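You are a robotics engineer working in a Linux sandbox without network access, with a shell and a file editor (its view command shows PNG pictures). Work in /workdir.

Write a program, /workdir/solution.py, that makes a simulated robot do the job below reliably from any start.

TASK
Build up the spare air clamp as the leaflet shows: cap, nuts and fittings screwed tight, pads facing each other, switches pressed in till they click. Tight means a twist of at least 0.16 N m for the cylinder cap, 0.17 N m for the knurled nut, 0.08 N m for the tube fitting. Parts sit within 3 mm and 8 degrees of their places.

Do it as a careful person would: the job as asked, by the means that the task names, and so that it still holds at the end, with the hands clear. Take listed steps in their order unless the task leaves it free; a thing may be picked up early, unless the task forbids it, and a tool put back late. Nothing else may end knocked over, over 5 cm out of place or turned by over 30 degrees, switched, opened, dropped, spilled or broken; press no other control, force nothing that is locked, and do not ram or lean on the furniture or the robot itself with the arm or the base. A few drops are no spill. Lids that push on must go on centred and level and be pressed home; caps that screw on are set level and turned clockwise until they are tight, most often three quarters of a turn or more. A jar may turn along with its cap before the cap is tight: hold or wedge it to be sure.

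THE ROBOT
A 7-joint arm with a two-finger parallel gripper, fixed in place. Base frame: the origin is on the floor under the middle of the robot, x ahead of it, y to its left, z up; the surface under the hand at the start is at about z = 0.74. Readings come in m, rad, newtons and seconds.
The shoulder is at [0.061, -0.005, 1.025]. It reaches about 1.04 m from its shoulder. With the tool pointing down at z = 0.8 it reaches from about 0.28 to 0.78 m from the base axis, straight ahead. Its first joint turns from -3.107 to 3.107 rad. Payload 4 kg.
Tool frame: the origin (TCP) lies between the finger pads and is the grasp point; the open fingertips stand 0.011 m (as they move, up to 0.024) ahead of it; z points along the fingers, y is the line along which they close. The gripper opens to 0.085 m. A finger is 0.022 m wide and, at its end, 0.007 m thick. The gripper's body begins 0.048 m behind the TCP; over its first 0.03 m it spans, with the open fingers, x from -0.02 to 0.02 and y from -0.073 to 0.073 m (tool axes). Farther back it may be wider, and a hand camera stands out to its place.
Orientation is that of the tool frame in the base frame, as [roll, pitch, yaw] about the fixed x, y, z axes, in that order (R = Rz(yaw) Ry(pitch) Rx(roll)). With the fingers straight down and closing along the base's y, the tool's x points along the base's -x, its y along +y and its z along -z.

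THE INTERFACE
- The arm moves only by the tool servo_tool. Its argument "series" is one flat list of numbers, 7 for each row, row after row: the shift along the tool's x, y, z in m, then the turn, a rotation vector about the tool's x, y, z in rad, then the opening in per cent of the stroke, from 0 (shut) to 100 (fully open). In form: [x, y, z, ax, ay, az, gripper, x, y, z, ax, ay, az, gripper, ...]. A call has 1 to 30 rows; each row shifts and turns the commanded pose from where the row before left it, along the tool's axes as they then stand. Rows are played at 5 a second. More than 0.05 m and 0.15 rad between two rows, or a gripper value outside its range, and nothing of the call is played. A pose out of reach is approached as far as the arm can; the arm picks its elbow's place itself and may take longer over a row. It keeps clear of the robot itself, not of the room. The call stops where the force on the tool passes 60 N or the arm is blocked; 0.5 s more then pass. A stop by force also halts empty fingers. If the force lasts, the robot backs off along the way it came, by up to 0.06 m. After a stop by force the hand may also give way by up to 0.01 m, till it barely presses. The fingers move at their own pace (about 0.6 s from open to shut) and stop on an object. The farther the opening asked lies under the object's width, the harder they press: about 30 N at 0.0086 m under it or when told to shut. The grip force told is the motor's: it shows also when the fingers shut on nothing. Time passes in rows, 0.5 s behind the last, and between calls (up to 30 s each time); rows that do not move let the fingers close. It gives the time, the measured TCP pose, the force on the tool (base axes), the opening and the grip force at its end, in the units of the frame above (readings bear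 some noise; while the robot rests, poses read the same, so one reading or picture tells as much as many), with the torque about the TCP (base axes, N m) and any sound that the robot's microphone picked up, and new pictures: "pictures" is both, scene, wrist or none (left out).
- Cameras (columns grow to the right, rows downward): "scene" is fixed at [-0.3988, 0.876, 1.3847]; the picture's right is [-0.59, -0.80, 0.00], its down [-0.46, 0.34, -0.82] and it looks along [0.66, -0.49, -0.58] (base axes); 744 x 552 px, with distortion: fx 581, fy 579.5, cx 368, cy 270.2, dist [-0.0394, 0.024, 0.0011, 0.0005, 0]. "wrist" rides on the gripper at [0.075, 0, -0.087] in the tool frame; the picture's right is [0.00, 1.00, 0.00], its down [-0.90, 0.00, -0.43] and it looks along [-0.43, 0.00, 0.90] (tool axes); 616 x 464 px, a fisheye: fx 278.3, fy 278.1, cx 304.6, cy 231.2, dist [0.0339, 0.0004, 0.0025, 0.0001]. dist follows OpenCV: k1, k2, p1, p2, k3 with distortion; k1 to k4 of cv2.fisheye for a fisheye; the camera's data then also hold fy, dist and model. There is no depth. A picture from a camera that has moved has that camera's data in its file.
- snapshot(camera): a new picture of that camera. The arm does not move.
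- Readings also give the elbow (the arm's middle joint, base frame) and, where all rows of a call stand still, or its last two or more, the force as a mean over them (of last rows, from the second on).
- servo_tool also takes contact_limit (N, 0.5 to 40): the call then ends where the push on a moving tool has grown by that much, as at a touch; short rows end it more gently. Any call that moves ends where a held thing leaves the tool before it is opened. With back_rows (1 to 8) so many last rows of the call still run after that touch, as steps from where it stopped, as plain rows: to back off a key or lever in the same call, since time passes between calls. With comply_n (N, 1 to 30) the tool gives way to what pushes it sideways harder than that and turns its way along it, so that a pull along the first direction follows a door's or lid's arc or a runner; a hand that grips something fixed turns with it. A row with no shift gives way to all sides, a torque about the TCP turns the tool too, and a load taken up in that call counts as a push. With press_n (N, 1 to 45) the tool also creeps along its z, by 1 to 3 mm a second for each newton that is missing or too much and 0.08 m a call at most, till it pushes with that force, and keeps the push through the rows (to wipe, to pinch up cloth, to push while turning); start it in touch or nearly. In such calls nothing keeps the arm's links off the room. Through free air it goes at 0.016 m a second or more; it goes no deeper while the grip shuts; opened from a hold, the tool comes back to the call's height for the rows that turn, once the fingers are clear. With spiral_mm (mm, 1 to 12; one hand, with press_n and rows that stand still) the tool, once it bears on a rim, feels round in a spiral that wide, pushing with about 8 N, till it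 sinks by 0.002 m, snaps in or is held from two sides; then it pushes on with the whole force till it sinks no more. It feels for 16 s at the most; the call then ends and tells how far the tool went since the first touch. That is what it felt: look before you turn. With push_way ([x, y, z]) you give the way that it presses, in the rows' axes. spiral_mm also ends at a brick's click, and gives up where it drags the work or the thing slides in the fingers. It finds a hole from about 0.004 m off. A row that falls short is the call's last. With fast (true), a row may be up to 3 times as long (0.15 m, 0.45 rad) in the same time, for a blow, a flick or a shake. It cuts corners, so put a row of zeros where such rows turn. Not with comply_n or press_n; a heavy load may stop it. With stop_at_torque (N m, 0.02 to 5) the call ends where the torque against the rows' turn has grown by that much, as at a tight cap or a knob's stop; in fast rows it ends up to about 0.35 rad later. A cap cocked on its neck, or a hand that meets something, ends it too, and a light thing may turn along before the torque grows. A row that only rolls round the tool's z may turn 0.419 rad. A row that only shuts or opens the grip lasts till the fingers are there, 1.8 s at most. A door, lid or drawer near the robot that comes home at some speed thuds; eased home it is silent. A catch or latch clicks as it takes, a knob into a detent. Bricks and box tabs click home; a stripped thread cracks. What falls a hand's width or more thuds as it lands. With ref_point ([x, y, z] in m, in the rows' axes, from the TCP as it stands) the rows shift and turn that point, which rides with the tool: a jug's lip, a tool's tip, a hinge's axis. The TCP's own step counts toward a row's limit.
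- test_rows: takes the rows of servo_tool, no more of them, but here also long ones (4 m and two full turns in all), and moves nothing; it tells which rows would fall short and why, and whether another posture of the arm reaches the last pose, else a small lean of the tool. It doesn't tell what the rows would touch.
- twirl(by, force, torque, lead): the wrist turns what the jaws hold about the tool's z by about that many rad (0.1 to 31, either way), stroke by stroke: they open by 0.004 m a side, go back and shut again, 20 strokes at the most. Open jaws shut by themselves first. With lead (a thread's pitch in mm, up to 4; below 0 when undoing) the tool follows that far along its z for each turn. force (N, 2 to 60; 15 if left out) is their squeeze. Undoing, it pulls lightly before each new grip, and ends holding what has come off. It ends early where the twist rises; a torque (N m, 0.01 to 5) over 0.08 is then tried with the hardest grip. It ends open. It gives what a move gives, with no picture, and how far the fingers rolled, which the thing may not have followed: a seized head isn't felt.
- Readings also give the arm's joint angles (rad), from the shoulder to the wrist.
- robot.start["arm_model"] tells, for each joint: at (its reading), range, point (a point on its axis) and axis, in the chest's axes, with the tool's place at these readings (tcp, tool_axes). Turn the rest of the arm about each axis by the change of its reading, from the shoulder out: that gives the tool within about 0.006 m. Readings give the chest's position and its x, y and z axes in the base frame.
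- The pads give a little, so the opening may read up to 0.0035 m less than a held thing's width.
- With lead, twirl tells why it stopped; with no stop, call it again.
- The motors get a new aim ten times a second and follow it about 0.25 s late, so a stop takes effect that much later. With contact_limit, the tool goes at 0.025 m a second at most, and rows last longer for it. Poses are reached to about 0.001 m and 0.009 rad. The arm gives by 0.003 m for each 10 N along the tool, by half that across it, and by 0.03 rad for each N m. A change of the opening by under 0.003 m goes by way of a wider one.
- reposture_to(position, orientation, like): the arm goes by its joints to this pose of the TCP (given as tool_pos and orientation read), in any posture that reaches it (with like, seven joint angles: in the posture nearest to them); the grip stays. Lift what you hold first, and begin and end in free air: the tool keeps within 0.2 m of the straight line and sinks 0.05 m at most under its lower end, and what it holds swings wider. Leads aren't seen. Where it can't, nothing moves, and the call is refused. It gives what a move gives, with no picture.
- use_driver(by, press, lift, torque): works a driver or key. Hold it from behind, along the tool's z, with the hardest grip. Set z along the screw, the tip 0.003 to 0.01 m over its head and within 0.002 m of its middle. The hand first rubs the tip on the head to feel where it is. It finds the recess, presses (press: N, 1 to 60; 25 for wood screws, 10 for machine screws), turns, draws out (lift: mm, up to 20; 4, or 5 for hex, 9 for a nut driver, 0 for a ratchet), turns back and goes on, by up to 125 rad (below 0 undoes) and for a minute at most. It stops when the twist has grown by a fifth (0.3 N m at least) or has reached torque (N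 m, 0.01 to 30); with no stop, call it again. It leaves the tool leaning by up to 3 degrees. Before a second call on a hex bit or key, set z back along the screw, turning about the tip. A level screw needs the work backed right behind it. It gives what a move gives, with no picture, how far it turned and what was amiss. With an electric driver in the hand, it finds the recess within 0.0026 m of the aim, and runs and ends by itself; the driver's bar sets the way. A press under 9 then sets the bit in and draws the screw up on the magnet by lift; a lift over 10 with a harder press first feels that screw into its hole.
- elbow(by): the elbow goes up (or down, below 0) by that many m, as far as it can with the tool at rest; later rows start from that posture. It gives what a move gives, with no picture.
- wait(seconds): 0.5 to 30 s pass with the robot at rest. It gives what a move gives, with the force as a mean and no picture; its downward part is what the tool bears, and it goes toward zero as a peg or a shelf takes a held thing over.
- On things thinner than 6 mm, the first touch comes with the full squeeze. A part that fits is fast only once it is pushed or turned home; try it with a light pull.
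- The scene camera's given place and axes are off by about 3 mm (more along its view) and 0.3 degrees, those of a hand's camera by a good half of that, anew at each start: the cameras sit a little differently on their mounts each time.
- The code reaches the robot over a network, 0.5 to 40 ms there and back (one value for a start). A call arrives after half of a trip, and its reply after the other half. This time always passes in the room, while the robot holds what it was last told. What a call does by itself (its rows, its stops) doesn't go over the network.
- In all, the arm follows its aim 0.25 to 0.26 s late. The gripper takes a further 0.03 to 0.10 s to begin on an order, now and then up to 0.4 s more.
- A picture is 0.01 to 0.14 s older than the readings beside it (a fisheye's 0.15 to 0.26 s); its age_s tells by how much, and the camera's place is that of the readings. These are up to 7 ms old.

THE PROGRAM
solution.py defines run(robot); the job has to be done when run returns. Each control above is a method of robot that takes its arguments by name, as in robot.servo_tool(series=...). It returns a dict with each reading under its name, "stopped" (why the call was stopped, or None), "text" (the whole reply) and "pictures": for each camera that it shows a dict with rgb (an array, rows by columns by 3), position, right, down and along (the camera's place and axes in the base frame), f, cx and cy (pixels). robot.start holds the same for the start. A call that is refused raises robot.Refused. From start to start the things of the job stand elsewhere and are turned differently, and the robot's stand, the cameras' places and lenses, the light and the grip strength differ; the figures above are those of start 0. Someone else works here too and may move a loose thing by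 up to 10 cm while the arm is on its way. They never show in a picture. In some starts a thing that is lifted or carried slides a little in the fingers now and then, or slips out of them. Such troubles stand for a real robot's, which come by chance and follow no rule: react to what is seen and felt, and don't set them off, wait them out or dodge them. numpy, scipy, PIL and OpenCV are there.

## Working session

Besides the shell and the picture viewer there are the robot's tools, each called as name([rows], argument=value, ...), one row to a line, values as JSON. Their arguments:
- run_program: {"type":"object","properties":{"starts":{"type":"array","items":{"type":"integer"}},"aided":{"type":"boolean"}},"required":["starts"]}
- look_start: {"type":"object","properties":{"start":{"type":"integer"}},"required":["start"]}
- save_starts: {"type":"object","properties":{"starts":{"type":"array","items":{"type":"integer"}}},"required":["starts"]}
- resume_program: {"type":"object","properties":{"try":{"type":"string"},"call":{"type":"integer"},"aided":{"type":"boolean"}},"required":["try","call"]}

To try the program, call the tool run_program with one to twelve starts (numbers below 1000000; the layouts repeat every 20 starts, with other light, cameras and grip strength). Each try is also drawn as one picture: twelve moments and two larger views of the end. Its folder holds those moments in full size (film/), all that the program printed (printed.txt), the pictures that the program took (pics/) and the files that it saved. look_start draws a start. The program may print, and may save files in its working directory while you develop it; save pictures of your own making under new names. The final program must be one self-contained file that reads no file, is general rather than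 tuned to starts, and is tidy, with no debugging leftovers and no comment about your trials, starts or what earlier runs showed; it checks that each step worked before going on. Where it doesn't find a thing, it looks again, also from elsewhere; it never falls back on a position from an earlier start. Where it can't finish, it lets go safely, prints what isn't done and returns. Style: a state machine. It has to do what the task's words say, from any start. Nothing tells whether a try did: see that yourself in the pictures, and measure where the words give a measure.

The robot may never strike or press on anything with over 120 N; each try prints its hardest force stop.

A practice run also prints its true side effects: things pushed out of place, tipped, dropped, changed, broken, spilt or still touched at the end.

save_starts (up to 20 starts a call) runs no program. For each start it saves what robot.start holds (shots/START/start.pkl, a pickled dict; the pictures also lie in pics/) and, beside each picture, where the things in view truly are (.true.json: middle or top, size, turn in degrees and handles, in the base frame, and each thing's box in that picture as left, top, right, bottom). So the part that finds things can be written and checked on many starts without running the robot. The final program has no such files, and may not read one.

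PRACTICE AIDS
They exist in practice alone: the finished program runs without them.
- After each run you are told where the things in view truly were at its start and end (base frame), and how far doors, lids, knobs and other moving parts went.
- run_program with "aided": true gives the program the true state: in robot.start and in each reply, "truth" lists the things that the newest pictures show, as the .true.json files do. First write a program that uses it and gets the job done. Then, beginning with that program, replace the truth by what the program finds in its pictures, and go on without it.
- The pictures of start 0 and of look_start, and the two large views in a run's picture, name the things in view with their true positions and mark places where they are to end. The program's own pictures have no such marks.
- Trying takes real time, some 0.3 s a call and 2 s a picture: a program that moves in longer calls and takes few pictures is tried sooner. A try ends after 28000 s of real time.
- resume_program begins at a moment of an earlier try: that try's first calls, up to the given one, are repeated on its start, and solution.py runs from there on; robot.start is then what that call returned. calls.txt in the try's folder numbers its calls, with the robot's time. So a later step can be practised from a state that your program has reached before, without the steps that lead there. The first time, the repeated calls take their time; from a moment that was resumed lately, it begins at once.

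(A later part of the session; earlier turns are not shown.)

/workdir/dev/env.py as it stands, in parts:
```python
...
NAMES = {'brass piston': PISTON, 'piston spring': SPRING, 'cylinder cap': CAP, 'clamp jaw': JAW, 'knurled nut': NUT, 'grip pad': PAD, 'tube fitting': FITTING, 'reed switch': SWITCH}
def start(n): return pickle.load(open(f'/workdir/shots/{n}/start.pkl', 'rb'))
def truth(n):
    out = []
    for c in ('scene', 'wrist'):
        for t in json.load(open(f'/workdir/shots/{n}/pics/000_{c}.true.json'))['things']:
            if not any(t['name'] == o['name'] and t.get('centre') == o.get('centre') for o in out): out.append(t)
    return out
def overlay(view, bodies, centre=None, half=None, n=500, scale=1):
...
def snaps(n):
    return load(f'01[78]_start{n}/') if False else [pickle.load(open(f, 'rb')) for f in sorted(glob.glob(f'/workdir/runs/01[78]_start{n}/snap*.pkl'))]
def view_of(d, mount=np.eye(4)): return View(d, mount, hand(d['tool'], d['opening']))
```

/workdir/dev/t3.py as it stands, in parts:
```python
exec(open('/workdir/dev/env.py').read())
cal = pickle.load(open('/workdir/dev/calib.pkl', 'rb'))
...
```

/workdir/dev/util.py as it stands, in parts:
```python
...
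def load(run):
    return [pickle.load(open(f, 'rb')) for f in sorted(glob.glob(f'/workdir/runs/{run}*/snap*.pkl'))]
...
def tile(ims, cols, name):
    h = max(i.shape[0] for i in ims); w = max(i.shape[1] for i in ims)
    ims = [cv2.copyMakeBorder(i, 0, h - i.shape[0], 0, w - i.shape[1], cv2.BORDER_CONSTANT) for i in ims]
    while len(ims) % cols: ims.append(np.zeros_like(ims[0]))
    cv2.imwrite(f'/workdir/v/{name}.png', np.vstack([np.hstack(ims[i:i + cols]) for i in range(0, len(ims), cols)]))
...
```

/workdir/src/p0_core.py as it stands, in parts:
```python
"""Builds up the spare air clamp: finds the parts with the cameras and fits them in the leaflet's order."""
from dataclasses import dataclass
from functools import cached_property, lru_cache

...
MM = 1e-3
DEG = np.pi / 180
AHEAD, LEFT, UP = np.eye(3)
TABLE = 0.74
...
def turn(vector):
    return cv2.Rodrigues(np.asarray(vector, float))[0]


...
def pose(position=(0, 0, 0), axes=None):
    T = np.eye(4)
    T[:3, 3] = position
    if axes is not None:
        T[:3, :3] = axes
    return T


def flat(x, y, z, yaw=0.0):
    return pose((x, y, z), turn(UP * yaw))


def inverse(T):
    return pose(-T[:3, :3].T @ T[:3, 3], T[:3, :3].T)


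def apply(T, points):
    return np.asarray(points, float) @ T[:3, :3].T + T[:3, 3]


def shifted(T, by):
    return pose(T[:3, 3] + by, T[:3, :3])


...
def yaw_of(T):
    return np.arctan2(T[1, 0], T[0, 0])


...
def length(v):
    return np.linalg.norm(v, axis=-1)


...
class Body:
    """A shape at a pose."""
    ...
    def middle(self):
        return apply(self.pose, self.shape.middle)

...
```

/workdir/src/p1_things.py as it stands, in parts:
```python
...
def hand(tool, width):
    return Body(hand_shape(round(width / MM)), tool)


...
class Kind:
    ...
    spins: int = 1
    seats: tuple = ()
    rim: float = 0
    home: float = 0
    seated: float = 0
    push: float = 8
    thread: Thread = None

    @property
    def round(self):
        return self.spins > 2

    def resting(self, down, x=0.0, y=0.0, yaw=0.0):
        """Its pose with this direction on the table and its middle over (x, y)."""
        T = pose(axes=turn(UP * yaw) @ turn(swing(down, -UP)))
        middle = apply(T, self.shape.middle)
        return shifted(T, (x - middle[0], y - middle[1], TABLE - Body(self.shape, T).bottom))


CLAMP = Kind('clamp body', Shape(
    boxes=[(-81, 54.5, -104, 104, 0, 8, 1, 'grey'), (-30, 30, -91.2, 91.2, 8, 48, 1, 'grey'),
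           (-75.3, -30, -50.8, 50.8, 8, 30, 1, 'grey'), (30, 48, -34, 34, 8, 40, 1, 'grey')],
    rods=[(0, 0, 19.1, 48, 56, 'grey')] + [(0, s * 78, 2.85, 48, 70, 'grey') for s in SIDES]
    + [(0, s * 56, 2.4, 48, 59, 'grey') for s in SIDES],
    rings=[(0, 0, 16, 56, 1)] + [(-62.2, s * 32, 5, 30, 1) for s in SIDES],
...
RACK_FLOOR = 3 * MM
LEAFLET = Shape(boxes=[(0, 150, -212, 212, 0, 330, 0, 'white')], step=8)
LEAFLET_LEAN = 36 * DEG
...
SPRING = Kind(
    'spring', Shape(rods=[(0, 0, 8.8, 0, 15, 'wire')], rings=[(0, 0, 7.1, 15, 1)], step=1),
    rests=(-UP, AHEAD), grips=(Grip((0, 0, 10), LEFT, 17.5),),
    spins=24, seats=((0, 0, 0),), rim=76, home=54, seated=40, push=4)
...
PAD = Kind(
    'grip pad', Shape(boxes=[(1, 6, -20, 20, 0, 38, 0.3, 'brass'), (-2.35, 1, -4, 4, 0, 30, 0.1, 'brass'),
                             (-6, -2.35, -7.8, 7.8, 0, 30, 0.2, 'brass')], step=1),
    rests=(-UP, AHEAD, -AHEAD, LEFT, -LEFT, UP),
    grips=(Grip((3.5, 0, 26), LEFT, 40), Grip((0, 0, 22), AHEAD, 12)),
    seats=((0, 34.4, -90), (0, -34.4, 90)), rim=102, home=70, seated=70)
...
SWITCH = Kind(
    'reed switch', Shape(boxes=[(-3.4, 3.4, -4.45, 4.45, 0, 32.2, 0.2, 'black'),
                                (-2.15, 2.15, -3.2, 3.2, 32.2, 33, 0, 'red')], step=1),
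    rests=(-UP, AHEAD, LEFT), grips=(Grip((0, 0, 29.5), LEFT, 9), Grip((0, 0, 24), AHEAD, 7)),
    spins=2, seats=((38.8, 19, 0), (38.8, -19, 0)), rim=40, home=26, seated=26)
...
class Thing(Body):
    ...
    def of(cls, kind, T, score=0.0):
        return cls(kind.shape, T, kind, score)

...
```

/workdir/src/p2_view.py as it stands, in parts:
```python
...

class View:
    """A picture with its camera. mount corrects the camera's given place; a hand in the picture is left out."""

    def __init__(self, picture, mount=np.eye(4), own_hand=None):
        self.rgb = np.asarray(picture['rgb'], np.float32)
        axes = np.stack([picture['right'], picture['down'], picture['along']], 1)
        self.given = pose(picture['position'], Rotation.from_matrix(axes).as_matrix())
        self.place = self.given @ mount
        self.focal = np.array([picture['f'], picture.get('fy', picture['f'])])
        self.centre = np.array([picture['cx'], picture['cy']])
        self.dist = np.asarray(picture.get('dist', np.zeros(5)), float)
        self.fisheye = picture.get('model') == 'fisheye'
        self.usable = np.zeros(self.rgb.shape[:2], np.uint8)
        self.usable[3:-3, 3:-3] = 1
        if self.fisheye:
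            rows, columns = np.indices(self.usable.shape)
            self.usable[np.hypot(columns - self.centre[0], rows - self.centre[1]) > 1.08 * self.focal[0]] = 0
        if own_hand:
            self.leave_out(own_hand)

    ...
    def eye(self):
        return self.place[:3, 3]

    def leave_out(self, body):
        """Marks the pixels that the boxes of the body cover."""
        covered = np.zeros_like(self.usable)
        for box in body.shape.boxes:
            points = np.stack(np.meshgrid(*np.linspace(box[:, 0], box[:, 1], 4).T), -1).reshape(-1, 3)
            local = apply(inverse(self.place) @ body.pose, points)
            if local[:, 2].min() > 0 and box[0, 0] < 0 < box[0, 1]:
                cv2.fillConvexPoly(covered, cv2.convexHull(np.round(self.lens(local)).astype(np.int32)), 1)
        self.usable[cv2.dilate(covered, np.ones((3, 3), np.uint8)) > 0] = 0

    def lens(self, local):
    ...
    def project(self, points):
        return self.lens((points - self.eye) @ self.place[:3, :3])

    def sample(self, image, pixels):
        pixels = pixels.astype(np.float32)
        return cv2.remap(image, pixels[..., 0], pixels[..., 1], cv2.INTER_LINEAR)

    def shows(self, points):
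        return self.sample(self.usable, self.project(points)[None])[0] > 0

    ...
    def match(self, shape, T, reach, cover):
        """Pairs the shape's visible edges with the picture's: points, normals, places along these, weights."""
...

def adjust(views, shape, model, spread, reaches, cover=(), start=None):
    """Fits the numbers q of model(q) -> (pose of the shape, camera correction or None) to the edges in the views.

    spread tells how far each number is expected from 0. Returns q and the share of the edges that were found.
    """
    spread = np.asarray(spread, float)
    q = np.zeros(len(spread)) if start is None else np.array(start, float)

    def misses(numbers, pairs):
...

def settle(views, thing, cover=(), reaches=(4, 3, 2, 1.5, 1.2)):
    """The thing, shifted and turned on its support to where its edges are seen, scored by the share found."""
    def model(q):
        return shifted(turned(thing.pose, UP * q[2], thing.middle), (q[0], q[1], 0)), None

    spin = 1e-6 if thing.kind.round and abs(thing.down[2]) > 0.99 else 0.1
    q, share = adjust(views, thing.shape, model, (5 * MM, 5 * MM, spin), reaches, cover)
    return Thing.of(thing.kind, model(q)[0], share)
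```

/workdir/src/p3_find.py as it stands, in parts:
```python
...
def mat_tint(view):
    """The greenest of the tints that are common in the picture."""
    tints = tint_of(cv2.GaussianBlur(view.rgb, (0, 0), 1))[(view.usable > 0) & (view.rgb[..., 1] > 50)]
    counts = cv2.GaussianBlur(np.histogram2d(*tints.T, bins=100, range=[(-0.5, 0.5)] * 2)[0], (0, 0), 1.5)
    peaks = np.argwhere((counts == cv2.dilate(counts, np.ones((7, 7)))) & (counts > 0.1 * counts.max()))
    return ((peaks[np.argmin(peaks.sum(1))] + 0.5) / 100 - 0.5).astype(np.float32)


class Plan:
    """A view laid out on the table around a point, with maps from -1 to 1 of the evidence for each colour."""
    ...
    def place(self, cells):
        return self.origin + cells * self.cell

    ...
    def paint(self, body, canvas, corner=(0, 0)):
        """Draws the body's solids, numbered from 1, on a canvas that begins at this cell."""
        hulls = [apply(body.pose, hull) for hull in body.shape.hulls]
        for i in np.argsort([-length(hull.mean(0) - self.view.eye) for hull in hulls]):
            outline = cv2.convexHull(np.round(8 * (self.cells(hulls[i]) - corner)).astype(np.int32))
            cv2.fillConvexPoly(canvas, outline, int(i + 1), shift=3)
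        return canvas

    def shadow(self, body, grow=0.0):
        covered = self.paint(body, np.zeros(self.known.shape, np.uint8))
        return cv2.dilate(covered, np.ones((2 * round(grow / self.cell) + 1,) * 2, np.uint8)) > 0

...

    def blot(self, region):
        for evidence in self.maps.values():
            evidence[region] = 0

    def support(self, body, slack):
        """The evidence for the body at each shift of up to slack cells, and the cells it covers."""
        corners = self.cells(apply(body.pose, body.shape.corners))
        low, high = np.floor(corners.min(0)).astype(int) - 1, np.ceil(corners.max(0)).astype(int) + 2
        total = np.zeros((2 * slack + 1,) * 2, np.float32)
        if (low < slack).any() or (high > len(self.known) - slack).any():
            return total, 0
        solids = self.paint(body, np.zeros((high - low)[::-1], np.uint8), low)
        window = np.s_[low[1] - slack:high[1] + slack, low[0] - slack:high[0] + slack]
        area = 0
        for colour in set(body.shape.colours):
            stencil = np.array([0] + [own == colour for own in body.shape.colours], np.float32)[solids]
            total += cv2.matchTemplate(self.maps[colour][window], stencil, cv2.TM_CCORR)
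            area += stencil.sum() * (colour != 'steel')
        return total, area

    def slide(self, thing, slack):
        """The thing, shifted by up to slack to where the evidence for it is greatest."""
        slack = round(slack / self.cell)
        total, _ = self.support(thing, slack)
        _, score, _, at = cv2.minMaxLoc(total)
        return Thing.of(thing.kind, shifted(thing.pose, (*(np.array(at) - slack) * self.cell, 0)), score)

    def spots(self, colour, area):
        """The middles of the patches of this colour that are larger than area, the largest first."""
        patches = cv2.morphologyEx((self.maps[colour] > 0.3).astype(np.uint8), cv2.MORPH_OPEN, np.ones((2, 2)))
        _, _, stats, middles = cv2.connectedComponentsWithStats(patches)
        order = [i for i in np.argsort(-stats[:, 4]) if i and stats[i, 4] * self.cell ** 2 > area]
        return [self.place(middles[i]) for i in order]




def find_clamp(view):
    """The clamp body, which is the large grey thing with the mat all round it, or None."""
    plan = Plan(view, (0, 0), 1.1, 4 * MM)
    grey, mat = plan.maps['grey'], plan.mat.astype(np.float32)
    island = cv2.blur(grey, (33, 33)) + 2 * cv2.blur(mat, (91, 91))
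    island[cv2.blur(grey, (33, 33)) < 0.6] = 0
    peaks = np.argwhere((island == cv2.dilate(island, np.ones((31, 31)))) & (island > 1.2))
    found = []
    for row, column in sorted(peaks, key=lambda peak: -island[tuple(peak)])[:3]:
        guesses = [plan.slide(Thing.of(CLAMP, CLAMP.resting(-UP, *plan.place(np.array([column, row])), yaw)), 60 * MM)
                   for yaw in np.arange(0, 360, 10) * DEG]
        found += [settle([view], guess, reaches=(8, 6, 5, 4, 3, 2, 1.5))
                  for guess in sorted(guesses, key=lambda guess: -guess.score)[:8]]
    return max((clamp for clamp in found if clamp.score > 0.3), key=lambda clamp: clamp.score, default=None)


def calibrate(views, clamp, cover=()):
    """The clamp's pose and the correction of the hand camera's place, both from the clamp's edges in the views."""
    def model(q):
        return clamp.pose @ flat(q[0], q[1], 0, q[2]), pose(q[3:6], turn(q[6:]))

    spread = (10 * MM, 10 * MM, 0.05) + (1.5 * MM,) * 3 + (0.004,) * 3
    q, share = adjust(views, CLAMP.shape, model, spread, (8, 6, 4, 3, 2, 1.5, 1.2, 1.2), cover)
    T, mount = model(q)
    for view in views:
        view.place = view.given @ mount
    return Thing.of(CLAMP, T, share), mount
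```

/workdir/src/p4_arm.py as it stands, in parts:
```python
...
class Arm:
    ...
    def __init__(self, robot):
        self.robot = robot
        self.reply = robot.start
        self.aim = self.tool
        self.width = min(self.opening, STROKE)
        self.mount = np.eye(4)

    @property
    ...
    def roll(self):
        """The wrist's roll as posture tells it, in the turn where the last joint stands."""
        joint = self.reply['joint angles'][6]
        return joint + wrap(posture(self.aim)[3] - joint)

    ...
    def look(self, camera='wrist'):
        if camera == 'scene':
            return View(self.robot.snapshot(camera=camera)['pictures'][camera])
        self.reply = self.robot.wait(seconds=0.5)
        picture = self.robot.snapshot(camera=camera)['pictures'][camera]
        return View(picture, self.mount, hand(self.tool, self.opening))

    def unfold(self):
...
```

```bash
cd /workdir; python3 - <<'EOF'
s = open('src/p2_view.py').read()
old = s[s.index('class View:'):s.index("        self.focal =")]
new = '''def place_of(picture):
    axes = np.stack([picture['right'], picture['down'], picture['along']], 1)
    return pose(picture['position'], Rotation.from_matrix(axes).as_matrix())


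class View:
    """A picture with its camera's pose (place). The hand, if it is in the picture, is left out."""

    def __init__(self, picture, place, own_hand=None):
        self.rgb = np.asarray(picture['rgb'], np.float32)
        self.place = place
'''
s = s.replace(old, new)
old = s[s.index('def adjust('):s.index("def settle(")]
new = '''def adjust(views, shape, model, spread, reaches, cover=()):
    """Fits the numbers q of model(q) -> (pose of the shape, correction of the camera) to the edges in the views.

    spread tells how far each number is expected from 0, reaches how far edges are sought in each round, in pixels.
    Returns q and the share of the edges that were found.
    """
    spread = np.asarray(spread, float)
    q = np.zeros(len(spread))

    def misses(numbers, pairs):
        T, mount = model(numbers)
        return np.concatenate([places - (view.lens(apply(inverse(view.place @ mount) @ T, points)) * normals).sum(1)
                               for view, (points, normals, places, _, _) in pairs])

    for reach in reaches:
        T, mount = model(q)
        pairs = [(view, view.corrected(mount).match(shape, T, reach, cover)) for view in views]
        pairs = [pair for pair in pairs if pair[1]]
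        if not pairs:
            return q, 0.0
        miss = misses(q, pairs)
        slopes = np.stack([(miss - misses(q + nudge, pairs)) / 1e-5 for nudge in 1e-5 * np.eye(len(q))], 1)
        weight, trust = (np.concatenate([match[i] for _, match in pairs]) for i in (3, 4))
        change = np.zeros(len(q))
        for _ in range(4):
            w = weight / (1 + ((miss - slopes @ change) / (0.3 * reach)) ** 2) ** 2
            change = np.linalg.solve(slopes.T * w @ slopes + np.diag(spread ** -2.0),
                                     slopes.T @ (w * miss) - q / spread ** 2)
        q += change
    return q, float(weight @ (np.abs(miss - slopes @ change) < 0.7) / trust.sum())


'''
s = s.replace(old, new)
s = s.replace("(q[0], q[1], 0)), None", "(q[0], q[1], 0)), pose()")
s = s.replace('''    def leave_out(self''', '''    def corrected(self, mount):
        view = copy(self)
        view.place = self.place @ mount
        return view

    def leave_out(self''')
open('src/p2_view.py', 'w').write(s)
s = open('src/p0_core.py').read()
s = s.replace("from dataclasses import dataclass\nfrom functools import cached_property, lru_cache", "from copy import copy\nfrom dataclasses import dataclass\nfrom functools import lru_cache\nfrom itertools import product")
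open('src/p0_core.py', 'w').write(s)
s = open('src/p3_find.py').read()
s = s[:s.index('def calibrate')] + '''def calibrate(views, clamp):
    """The clamp's pose and the correction of the hand camera's place, both from the clamp's edges in the views."""
    def model(q):
        return clamp.pose @ flat(q[0], q[1], 0, q[2]), pose(q[3:6], turn(q[6:]))

    guesses = [Thing.of(CLAMP, clamp.pose @ flat(x, y, 0)) for x, y in product(np.linspace(-10, 10, 5) * MM, repeat=2)]
    clamp = max((settle(views[-1:], guess, reaches=(4, 3, 2)) for guess in guesses), key=lambda found: found.score)
    spread = (10 * MM, 10 * MM, 0.05) + (2 * MM,) * 3 + (0.004,) * 3
    q, share = adjust(views, CLAMP.shape, model, spread, (8, 6, 5, 4, 3, 2, 1.5, 1.2, 1.2))
    T, mount = model(q)
    return Thing.of(CLAMP, T, share), mount
'''
open('src/p3_find.py', 'w').write(s)
s = open('src/p4_arm.py').read()
s = s.replace("        self.mount = np.eye(4)\n", "        self.camera = inverse(self.tool) @ place_of(robot.start['pictures']['wrist'])\n")
s = s.replace("""            return View(self.robot.snapshot(camera=camera)['pictures'][camera])
""", """            picture = self.robot.snapshot(camera=camera)['pictures'][camera]
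            return View(picture, place_of(picture))
""").replace("View(picture, self.mount, hand", "View(picture, self.tool @ self.camera, hand")
open('src/p4_arm.py', 'w').write(s)
s = open('dev/env.py').read()
s = s[:s.index('def view_of')] + '''def tool_of(r): return pose(r['tool_pos'], Rotation.from_euler('xyz', r['orientation']).as_matrix())
def camera0(n): s = start(n); return inverse(tool_of(s)) @ place_of(s['pictures']['wrist'])
def view_of(d, camera=None): return View(d, place_of(d) if camera is None else d['tool'] @ camera, hand(d['tool'], d['opening']))
'''
open('dev/env.py', 'w').write(s)
EOF
cat > dev/t2.py <<'EOF'
exec(open('/workdir/dev/env.py').read())
C = pickle.load(open('/workdir/dev/clamps.pkl', 'rb')); out = {}; ims = []
for n in range(20):
    line = ''
    for G in (None, camera0(n)):
        vs = [view_of(d, G) for d in snaps(n)]; t = time.time()
        c, m = calibrate(vs, Thing.of(CLAMP, C[n]))
        e = np.array([(settle([v.corrected(m)], c, reaches=(1.5, 1.2)).pose - c.pose)[:2, 3] for v in vs]) * 1000
        line += f' {(c.pose[:2, 3] * 1000).round(2)} {yaw_of(c.pose) / DEG:.2f} {c.score:.2f} rms {np.sqrt((e[:3]**2).mean()):.2f} {np.sqrt((e[3:]**2).mean()):.2f} |'
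    print(n, line, (G @ m)[:3, 3] * 1000, round(time.time() - t, 1))
    out[n] = (c.pose, G @ m)
pickle.dump(out, open('/workdir/dev/calib.pkl', 'wb'))
EOF
python3 dev/t2.py
```

```text
0  [242.16 578.41] 44.97 0.79 rms 0.08 0.03 | [242.52 577.62] 45.00 0.77 rms 0.21 0.16 | [ 76.39   1.87 -89.64] 3.2
1  [384.21 577.28] 44.98 0.79 rms 0.08 0.04 | [384.01 577.71] 45.03 0.77 rms 0.20 0.07 | [ 76.27  -0.1  -88.38] 3.3
2  [529.13 287.2 ] -0.02 0.70 rms 0.06 0.02 | [529.8  287.15] -0.06 0.69 rms 0.19 0.05 | [ 74.14  -0.79 -87.95] 3.2
3  [529.59 336.5 ] 0.01 0.63 rms 0.13 0.08 | [529.79 337.16] -0.02 0.63 rms 0.16 0.07 | [ 76.44   0.56 -88.91] 3.3
4  [489.51 401.26] 44.97 0.74 rms 0.08 0.12 | [490.04 400.96] 44.98 0.75 rms 0.13 0.07 | [ 72.4    0.61 -85.29] 3.2
5  [277.84 612.61] 45.03 0.77 rms 0.12 0.15 | [277.87 613.03] 44.96 0.77 rms 0.14 0.13 | [ 75.81  -1.19 -85.74] 3.2
6  [490.81 330.11] 45.02 0.73 rms 0.15 0.06 | [490.21 330.41] 45.01 0.72 rms 0.26 0.11 | [ 76.27  -0.14 -91.14] 3.3
7  [530.13 287.32] 0.01 0.79 rms 0.18 0.05 | [529.91 287.17] -0.01 0.81 rms 0.19 0.06 | [ 72.27  -1.85 -84.8 ] 3.2
8  [560.63 329.64] 44.98 0.77 rms 0.05 0.04 | [560.7  330.37] 45.00 0.77 rms 0.11 0.05 | [ 75.01   1.67 -87.69] 3.3
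9  [348.   612.87] 44.99 0.75 rms 0.05 0.06 | [348.5 613. ] 45.00 0.75 rms 0.10 0.06 | [ 76.83   1.28 -89.26] 3.2
10  [530.23 236.97] -0.01 0.74 rms 0.04 0.04 | [529.94 237.19] 0.05 0.75 rms 0.15 0.06 | [ 75.1   -1.12 -86.73] 3.3
11  [278.38 471.87] 44.96 0.79 rms 0.07 0.07 | [278.   471.69] 45.00 0.80 rms 0.09 0.06 | [ 74.7    0.95 -89.33] 3.2
12  [242.89 577.97] 44.96 0.79 rms 0.11 0.05 | [242.48 577.65] 44.96 0.79 rms 0.13 0.06 | [ 72.3    0.75 -86.52] 3.1
13  [277.25 542.56] 45.01 0.68 rms 0.14 0.04 | [278.02 542.54] 44.94 0.69 rms 0.11 0.10 | [ 74.21   0.12 -87.74] 3.1
14  [313.28 577.02] 45.00 0.74 rms 0.06 0.02 | [313.21 577.75] 45.05 0.73 rms 0.20 0.03 | [ 72.65   0.25 -87.15] 3.2
15  [530.32 287.93] 0.00 0.66 rms 0.15 0.09 | [529.95 287.2 ] -0.02 0.67 rms 0.16 0.03 | [ 77.32  -0.04 -91.35] 3.1
16  [629.48 287.9 ] -0.00 0.78 rms 0.08 0.01 | [630.04 287.18] 0.03 0.77 rms 0.10 0.02 | [ 77.06   0.5  -89.43] 3.1
17  [313.72 507.39] 45.00 0.76 rms 0.09 0.05 | [313.34 507.09] 44.95 0.75 rms 0.17 0.09 | [ 75.07   1.72 -87.08] 2.9
18  [489.68 329.99] 45.01 0.75 rms 0.11 0.10 | [490.   330.26] 44.96 0.75 rms 0.12 0.13 | [ 73.99  -1.09 -84.75] 3.0
19  [529.65 287.55] 0.06 0.78 rms 0.12 0.08 | [529.92 287.23] -0.03 0.77 rms 0.05 0.04 | [ 73.68   0.48 -86.26] 3.2
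```

```bash
cd /workdir; python3 - <<'EOF'
s = open('src/p3_find.py').read()
old = s[s.index('    def support(self'):s.index('def find_clamp')]
new = '''    def support(self, body, slack):
        """The evidence for the body at each shift of up to slack cells, and how much there could be."""
        corners = self.cells(apply(body.pose, body.shape.corners))
        low, high = np.floor(corners.min(0)).astype(int) - 1, np.ceil(corners.max(0)).astype(int) + 2
        total = np.zeros((2 * slack + 1,) * 2, np.float32)
        window = np.s_[low[1] - slack:high[1] + slack, low[0] - slack:high[0] + slack]
        if (low < slack).any() or (high > len(self.known) - slack).any() or not self.known[window].any():
            return total, 0
        solids = self.paint(body, np.zeros((high - low)[::-1], np.uint8), low)
        known = self.known[low[1]:high[1], low[0]:high[0]]
        most = 0
        for colour in set(body.shape.colours):
            stencil = np.array([0] + [own == colour for own in body.shape.colours], np.float32)[solids]
            total += cv2.matchTemplate(self.maps[colour][window], stencil, cv2.TM_CCORR)
            most += stencil[known].sum() * (0.3 if colour == 'steel' else 1)
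        return total, most


def slide(plans, thing, slack):
    """The thing, shifted by up to slack to where the plans hold the most evidence for it, and scored by that."""
    cell = plans[0].cell
    slack = round(slack / cell)
    _, score, _, at = cv2.minMaxLoc(sum(plan.support(thing, slack)[0] for plan in plans))
    return Thing.of(thing.kind, shifted(thing.pose, (*(np.array(at) - slack) * cell, 0)), score)


def backing(plans, thing):
    """The evidence for the thing where it is, and the most that there could be, both in square mm."""
    supports = [plan.support(thing, 0) for plan in plans]
    area = (plans[0].cell / MM) ** 2
    return area * sum(total.item() for total, _ in supports), area * sum(most for _, most in supports)


def peaks(image, apart, least):
    """The (column, row) of the local maxima over least, the highest first."""
    found = np.argwhere((image == cv2.dilate(image, np.ones((apart, apart)))) & (image > least))
    return found[np.argsort(-image[tuple(found.T)])][:, ::-1]


'''
s = s.replace(old, new)
old = s[s.index("    peaks = np.argwhere((island"):s.index("        found += [settle")]
new = '''    found = []
    for spot in plan.place(peaks(island, 31, 1.2)[:3]):
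        guesses = [slide([plan], Thing.of(CLAMP, CLAMP.resting(-UP, *spot, yaw)), 60 * MM)
                   for yaw in np.arange(0, 360, 10) * DEG]
'''
s = s.replace(old, new)
s = s.replace('''    peaks = np.argwhere((counts == cv2.dilate(counts, np.ones((7, 7)))) & (counts > 0.1 * counts.max()))
    return ((peaks[np.argmin(peaks.sum(1))] + 0.5) / 100 - 0.5).astype(np.float32)''', '''    return ((min(peaks(counts, 7, 0.1 * counts.max()), key=sum)[::-1] + 0.5) / 100 - 0.5).astype(np.float32)''')
s = s.replace('''    def blot(self, region):
''', '''    def blot(self, region):
        self.known &= ~region
''')
s += '''

def find_leaflet(plans, clamp):
    """The leaflet, from the straight line at which the mat ends behind the clamp, or None."""
    mat = np.any([plan.mat for plan in plans], 0).astype(np.float32)
    ahead, aside = np.meshgrid(np.arange(60, 320, 2) * MM, np.arange(-440, 440, 4) * MM)
    best, leaflet = 0.5, None
    for yaw in np.arange(-12, 13) * DEG:
        frame = clamp.pose @ flat(0, 0, 0, yaw)
        cells = plans[0].cells(apply(frame, np.dstack([ahead, aside, 0 * ahead]))).astype(np.float32)
        strip = cv2.blur(cv2.remap(mat, cells, None, cv2.INTER_LINEAR), (3, 1))
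        ends = cv2.blur(np.roll(strip, 2, 1) - np.roll(strip, -2, 1), (1, 105)) - ahead
        _, score, _, (column, row) = cv2.minMaxLoc(ends[:, :-4])
        if score > best:
            foot = pose((ahead[row, column], aside[row, column], 0), turn(LEFT * LEAFLET_LEAN))
            best, leaflet = score, Body(LEAFLET, frame @ foot)
    return leaflet
'''
open('src/p3_find.py', 'w').write(s)
EOF
cat > dev/t4.py <<'EOF'
exec(open('/workdir/dev/env.py').read())
cal = pickle.load(open('/workdir/dev/calib.pkl', 'rb')); ims = []; L = {}
for n in range(20):
    C, G = cal[n]; clamp = Thing.of(CLAMP, C); S = snaps(n); t = time.time()
    vs = [view_of(d, G) for d in S[:3]]
    plans = [Plan(v, C[:2, 3], 0.5, 1.5 * MM) for v in vs]
    lf = find_leaflet(plans, clamp); L[n] = lf.pose
    tr = [x for d in S for x in d['truth'] if x['name'] == 'leaflet']
    mid = apply(lf.pose, (0, 0, 0.164))
    print(n, apply(inverse(C), lf.pose[:3, 3]) * 1000, apply(inverse(C), mid) * 1000 - apply(inverse(C), tr[0]['centre']) * 1000 if tr else None, round(yaw_of(lf.pose) / DEG - 90), tr and tr[0]['yaw'], round(time.time() - t, 1))
    if n in (6, 17): ims += [overlay(v, [lf]) for v in vs]
tile(ims, 3, 'a'); pickle.dump(L, open('/workdir/dev/leaflets.pkl', 'wb'))
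EOF
python3 dev/t4.py
```

```text
0 [154. -12.   0.] [ 0.89  0.79 -0.32] -45 -45.0 1.7
1 [147.21  25.15   0.  ] [ 0.8   3.68 -0.32] -43 -43.0 1.7
2 [161.23  69.2    0.  ] [ 1.48 -0.59 -0.32] -91 -91.0 1.3
3 [165.16  30.25   0.  ] [ 2.29  2.96 -0.32] -92 -92.0 1.2
4 [174.  44.   0.] [ 1.72  2.82 -0.32] -45 -45.0 1.3
5 [164.   0.   0.] [ 1.53 -0.07 -0.32] -45 -45.0 1.2
6 [150.19  -9.38   0.  ] [ 1.64  1.7  -0.32] -44 -44.0 1.2
7 [176. -80.   0.] [ 3.3  -6.87 -0.32] -90 -90.0 1.4
8 [172.   4.   0.] [ 2.57  3.04 -0.32] -45 -45.0 1.4
9 [164.  -0.   0.] [ 1.24  0.36 -0.32] -45 -45.0 1.4
10 [165.21 -46.89   0.  ] [ 2.57 -3.15 -0.32] -91 -91.0 1.4
11 [157.86 -50.52   0.  ] [ 2.26  0.72 -0.32] -43 -43.0 1.4
12 [140.82 -21.88   0.  ] [ 1.59 -0.36 -0.32] -49 -49.0 1.4
13 [164.32  17.13   0.  ] [ 2.31  1.39 -0.32] -46 -46.0 1.4
14 [130.84 -21.18   0.  ] [ 1.43  0.96 -0.32] -49 -49.0 1.5
15 [157.3   34.53   0.  ] [ 2.6  -0.72 -0.32] -92 -92.0 1.5
16 [157.3   34.53   0.  ] [ 3.67 -0.52 -0.32] -92 -92.0 1.5
17 [164.  -4.   0.] [ 1.9  -4.42 -0.32] -45 -45.0 1.3
18 [139.84 -10.44   0.  ] [ 1.64 -2.2  -0.32] -46 -46.0 1.4
19 [150.61 -14.75   0.  ] [ 0.86  1.73 -0.32] -88 -88.0 1.3
```

View /workdir/v/a.png

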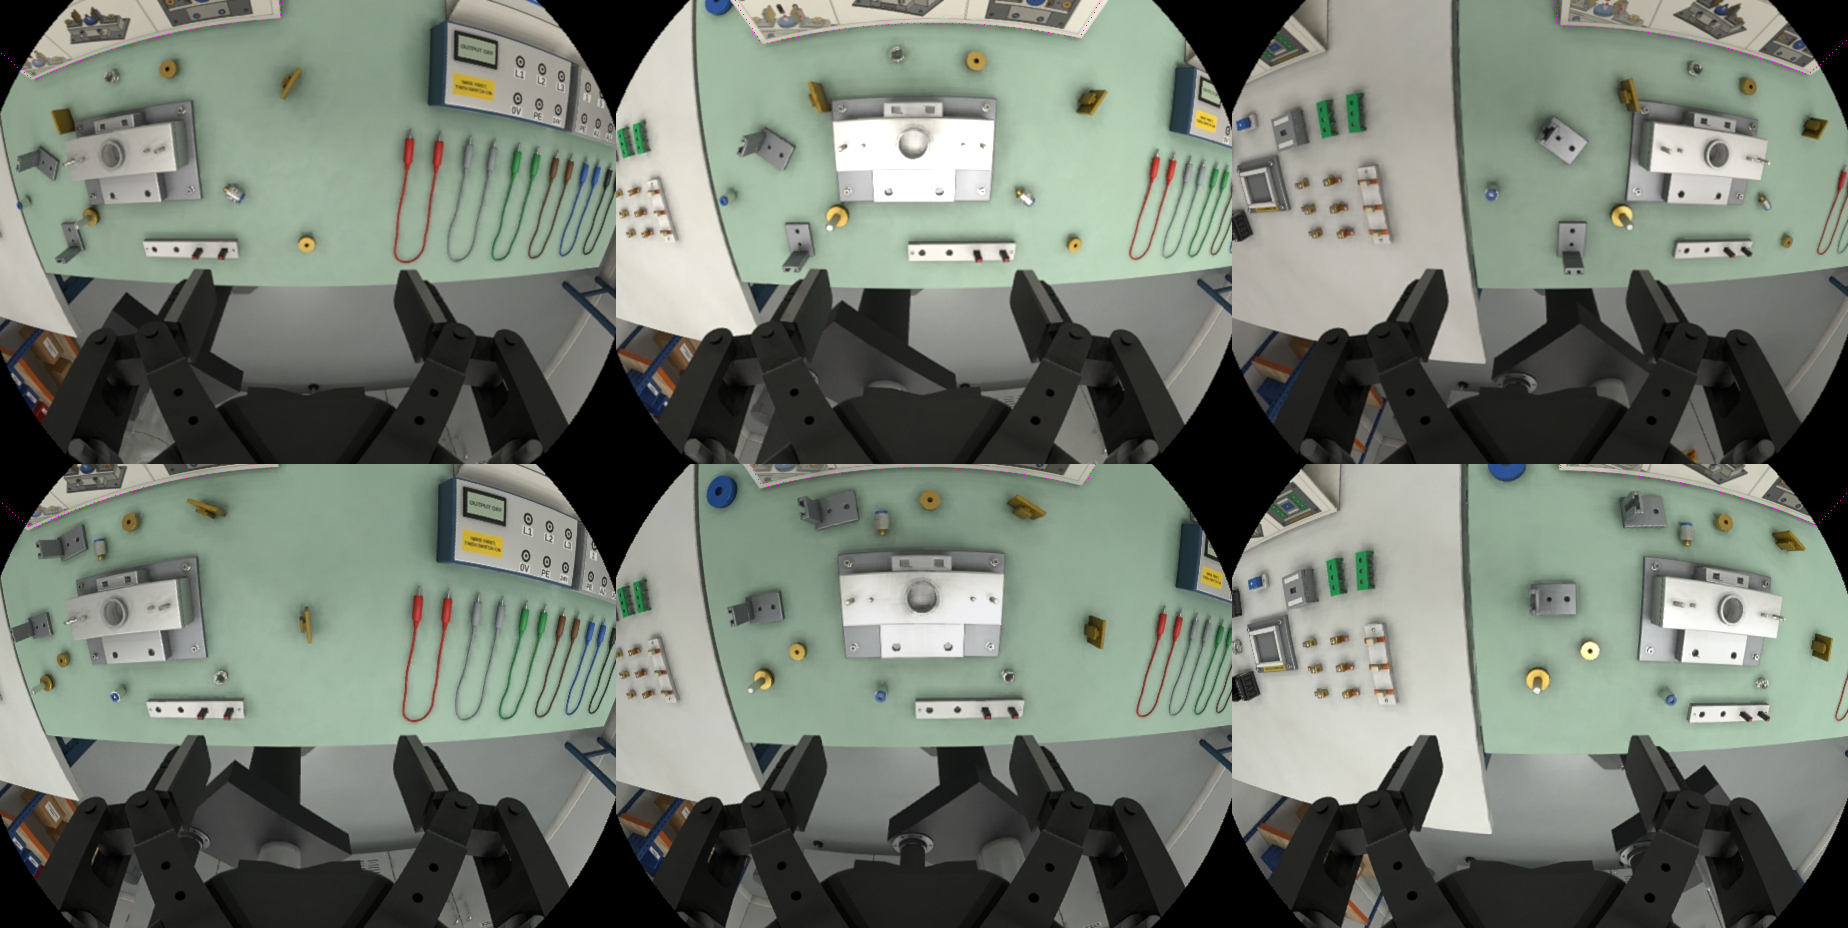

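```bash
cd /workdir; cat >> src/p3_find.py <<'EOF'


def guesses_at(plans, kind, spot, floor):
    """For each way that this kind can rest, its most likely poses near the spot."""
    guesses = []
    for down in kind.rests:
        arc = 1 if kind.round and abs(down[2]) > 0.99 else 180 if kind.spins == 2 and abs(down[2]) > 0.99 else 360
        slack = 6 * MM + 0.5 * kind.shape.radius
        tries = [slide(plans, Thing.of(kind, shifted(kind.resting(down, *spot, yaw), UP * floor)), slack)
                 for yaw in np.arange(0, arc, min(20, 0.5 / kind.shape.radius)) * DEG]
        scores = np.array([guess.score for guess in tries])
        tops = (scores >= np.roll(scores, 1)) & (scores >= np.roll(scores, -1)) & (scores > 0.7 * scores.max())
        guesses += [slide(plans, tries[i], 4 * MM) for i in np.flatnonzero(tops & (scores > 0))]
    return guesses


def find_things(plans, wanted, known):
    """Things of the wanted kinds, the plainest first, each kind as often as it is listed at the most."""
    wanted, known, found = list(wanted), list(known), []
    views = [plan.view for plan in plans]
    seen = np.maximum(sum(plan.known.astype(np.float32) for plan in plans), 1)
    guesses = []
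    for kind in dict.fromkeys(wanted):
        evidence = sum(np.maximum(plan.maps[kind.colour], 0) for plan in plans) / seen
        heat = cv2.GaussianBlur(evidence, (0, 0), 0.3 * kind.shape.radius / plans[0].cell)
        for spot in plans[0].place(peaks(heat, 11, 0.08)[:12]):
            guesses += guesses_at(plans, kind, spot, 0)
    return guesses
EOF
python3 - <<'EOF'
s = open('/workdir/src/p1_things.py').read()
s = s.replace('''    def resting(self''', '''    @property
    def colour(self):
        return self.shape.colours[-1 if self.name == 'tube fitting' else 0]

    def resting(self''')
open('/workdir/src/p1_things.py', 'w').write(s)
EOF
cat > dev/t5.py <<'EOF'
exec(open('/workdir/dev/env.py').read())
cal = pickle.load(open('/workdir/dev/calib.pkl', 'rb')); L = pickle.load(open('/workdir/dev/leaflets.pkl', 'rb'))
def true_things(n):
    out = []
    for t in truth(n):
        if t['name'] not in NAMES: continue
        k = NAMES[t['name']]; yaw = t['yaw'] * DEG + (np.pi if k is PAD else 0) + (np.pi / 2 if k is SWITCH else 0)
        down = AHEAD if t['tilt'] > 45 else -UP
        T = k.resting(down, *t['centre'][:2], yaw)
        out.append(Thing.of(k, shifted(T, UP * RACK_FLOOR * (k is SWITCH))))
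    return out
if __name__ == '__main__':
  ims = []
  for n in (0, 3, 6, 12, 13, 15, 17):
    C, G = cal[n]; vs = [view_of(d, G) for d in snaps(n)]
    for th in true_things(n):
        v = max(vs[:3], key=lambda v: v.shows(th.middle[None])[0] - length(v.eye - th.middle))
        ims.append(overlay(v, [], th.middle, 0.035, 130))
  tile(ims, 13, 'a')
EOF
python3 dev/t5.py
```

```text
(no output)
```

View /workdir/v/a.png

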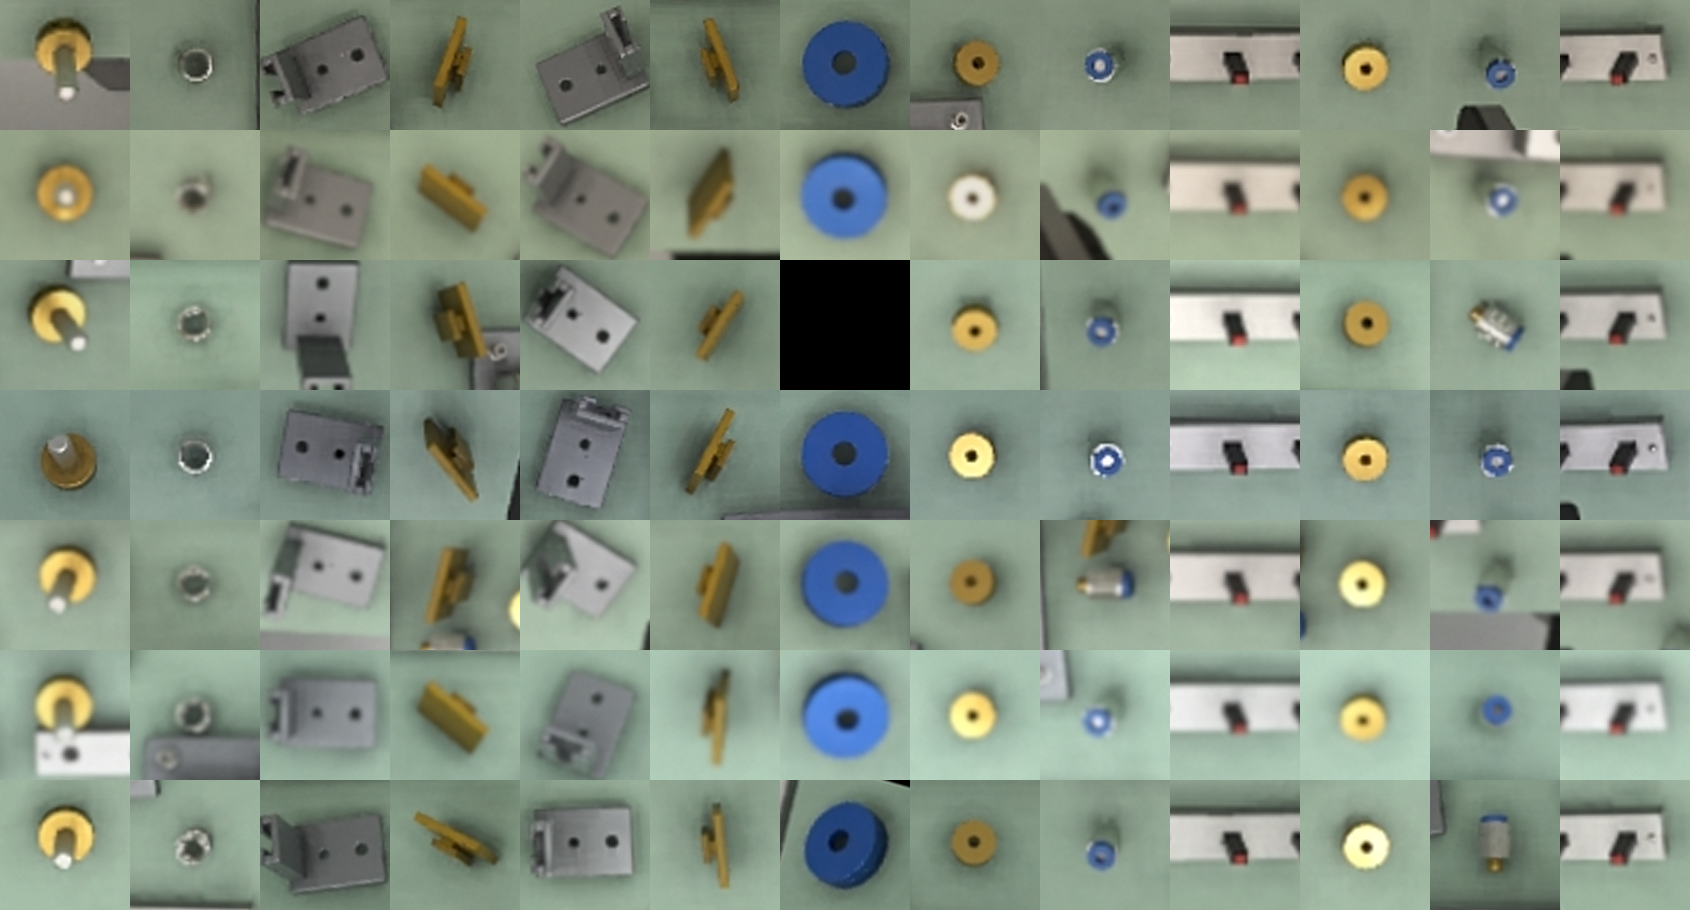

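```bash
cd /workdir; cat > dev/t6.py <<'EOF'
__name__ = 'x'
exec(open('/workdir/dev/t5.py').read())
ims = []
for n in range(20):
    C, G = cal[n]; vs = [view_of(d, G) for d in snaps(n)]
    th = [t for t in true_things(n) if t.kind is SPRING][0]
    v = max(vs[:3], key=lambda v: v.shows(th.middle[None])[0] - length(v.eye - th.middle))
    p = Plan(v, th.middle, 0.06, 1.5 * MM)
    pix = v.project(np.dstack([p.place(np.dstack(np.indices(p.known.shape)[::-1])), np.full(p.known.shape, TABLE)]))
    rgb = v.sample(v.rgb, pix); light = np.log(rgb[..., 1] + 8)
    sh = p.shadow(th)
    a = cv2.GaussianBlur(light, (0, 0), 0.7) - cv2.GaussianBlur(light, (0, 0), 2.0)
    r1 = np.sqrt(cv2.GaussianBlur(a * a, (0, 0), 1.5))
    a = light - cv2.GaussianBlur(light, (0, 0), 1.5)
    r0 = np.sqrt(cv2.GaussianBlur(a * a, (0, 0), 1.5))
    print(n, 'r0 %.3f %.3f' % (np.median(r0[sh]), np.median(r0[p.mat])), 'r1 %.3f %.3f' % (np.median(r1[sh]), np.median(r1[p.mat])), 'grey %.2f' % p.maps['grey'][sh].mean(), 'mat %.2f' % p.mat[sh].mean())
    im = np.hstack([rgb[..., ::-1], np.dstack([r1 * 4000] * 3), np.dstack([p.maps['grey'] * 127 + 127] * 3)])
    ims.append(cv2.resize(np.clip(im, 0, 255).astype(np.uint8), None, fx=1.5, fy=1.5))
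tile(ims, 4, 'a')
EOF
python3 dev/t6.py
```

```text
0 r0 0.131 0.004 r1 0.110 0.003 grey 0.04 mat 0.47
1 r0 0.109 0.003 r1 0.091 0.003 grey 0.57 mat 0.20
2 r0 0.069 0.003 r1 0.068 0.002 grey -0.06 mat 0.58
3 r0 0.059 0.003 r1 0.065 0.002 grey 0.28 mat 0.34
4 r0 0.085 0.003 r1 0.079 0.003 grey 0.07 mat 0.41
5 r0 0.095 0.004 r1 0.083 0.003 grey 0.45 mat 0.25
6 r0 0.100 0.005 r1 0.090 0.005 grey -0.02 mat 0.46
7 r0 0.118 0.003 r1 0.081 0.002 grey 0.08 mat 0.46
8 r0 0.123 0.003 r1 0.099 0.002 grey 0.48 mat 0.20
9 r0 0.116 0.003 r1 0.106 0.002 grey 0.24 mat 0.37
10 r0 0.085 0.004 r1 0.078 0.003 grey 0.45 mat 0.27
11 r0 0.131 0.004 r1 0.110 0.004 grey 0.40 mat 0.24
12 r0 0.148 0.004 r1 0.124 0.003 grey 0.13 mat 0.41
13 r0 0.084 0.006 r1 0.072 0.006 grey -0.22 mat 0.61
14 r0 0.147 0.005 r1 0.118 0.004 grey 0.17 mat 0.42
15 r0 0.097 0.004 r1 0.097 0.003 grey 0.34 mat 0.27
16 r0 0.138 0.004 r1 0.117 0.003 grey 0.30 mat 0.33
17 r0 0.121 0.004 r1 0.103 0.004 grey 0.51 mat 0.24
18 r0 0.096 0.003 r1 0.089 0.003 grey 0.09 mat 0.45
19 r0 0.096 0.006 r1 0.075 0.006 grey 0.16 mat 0.36
```

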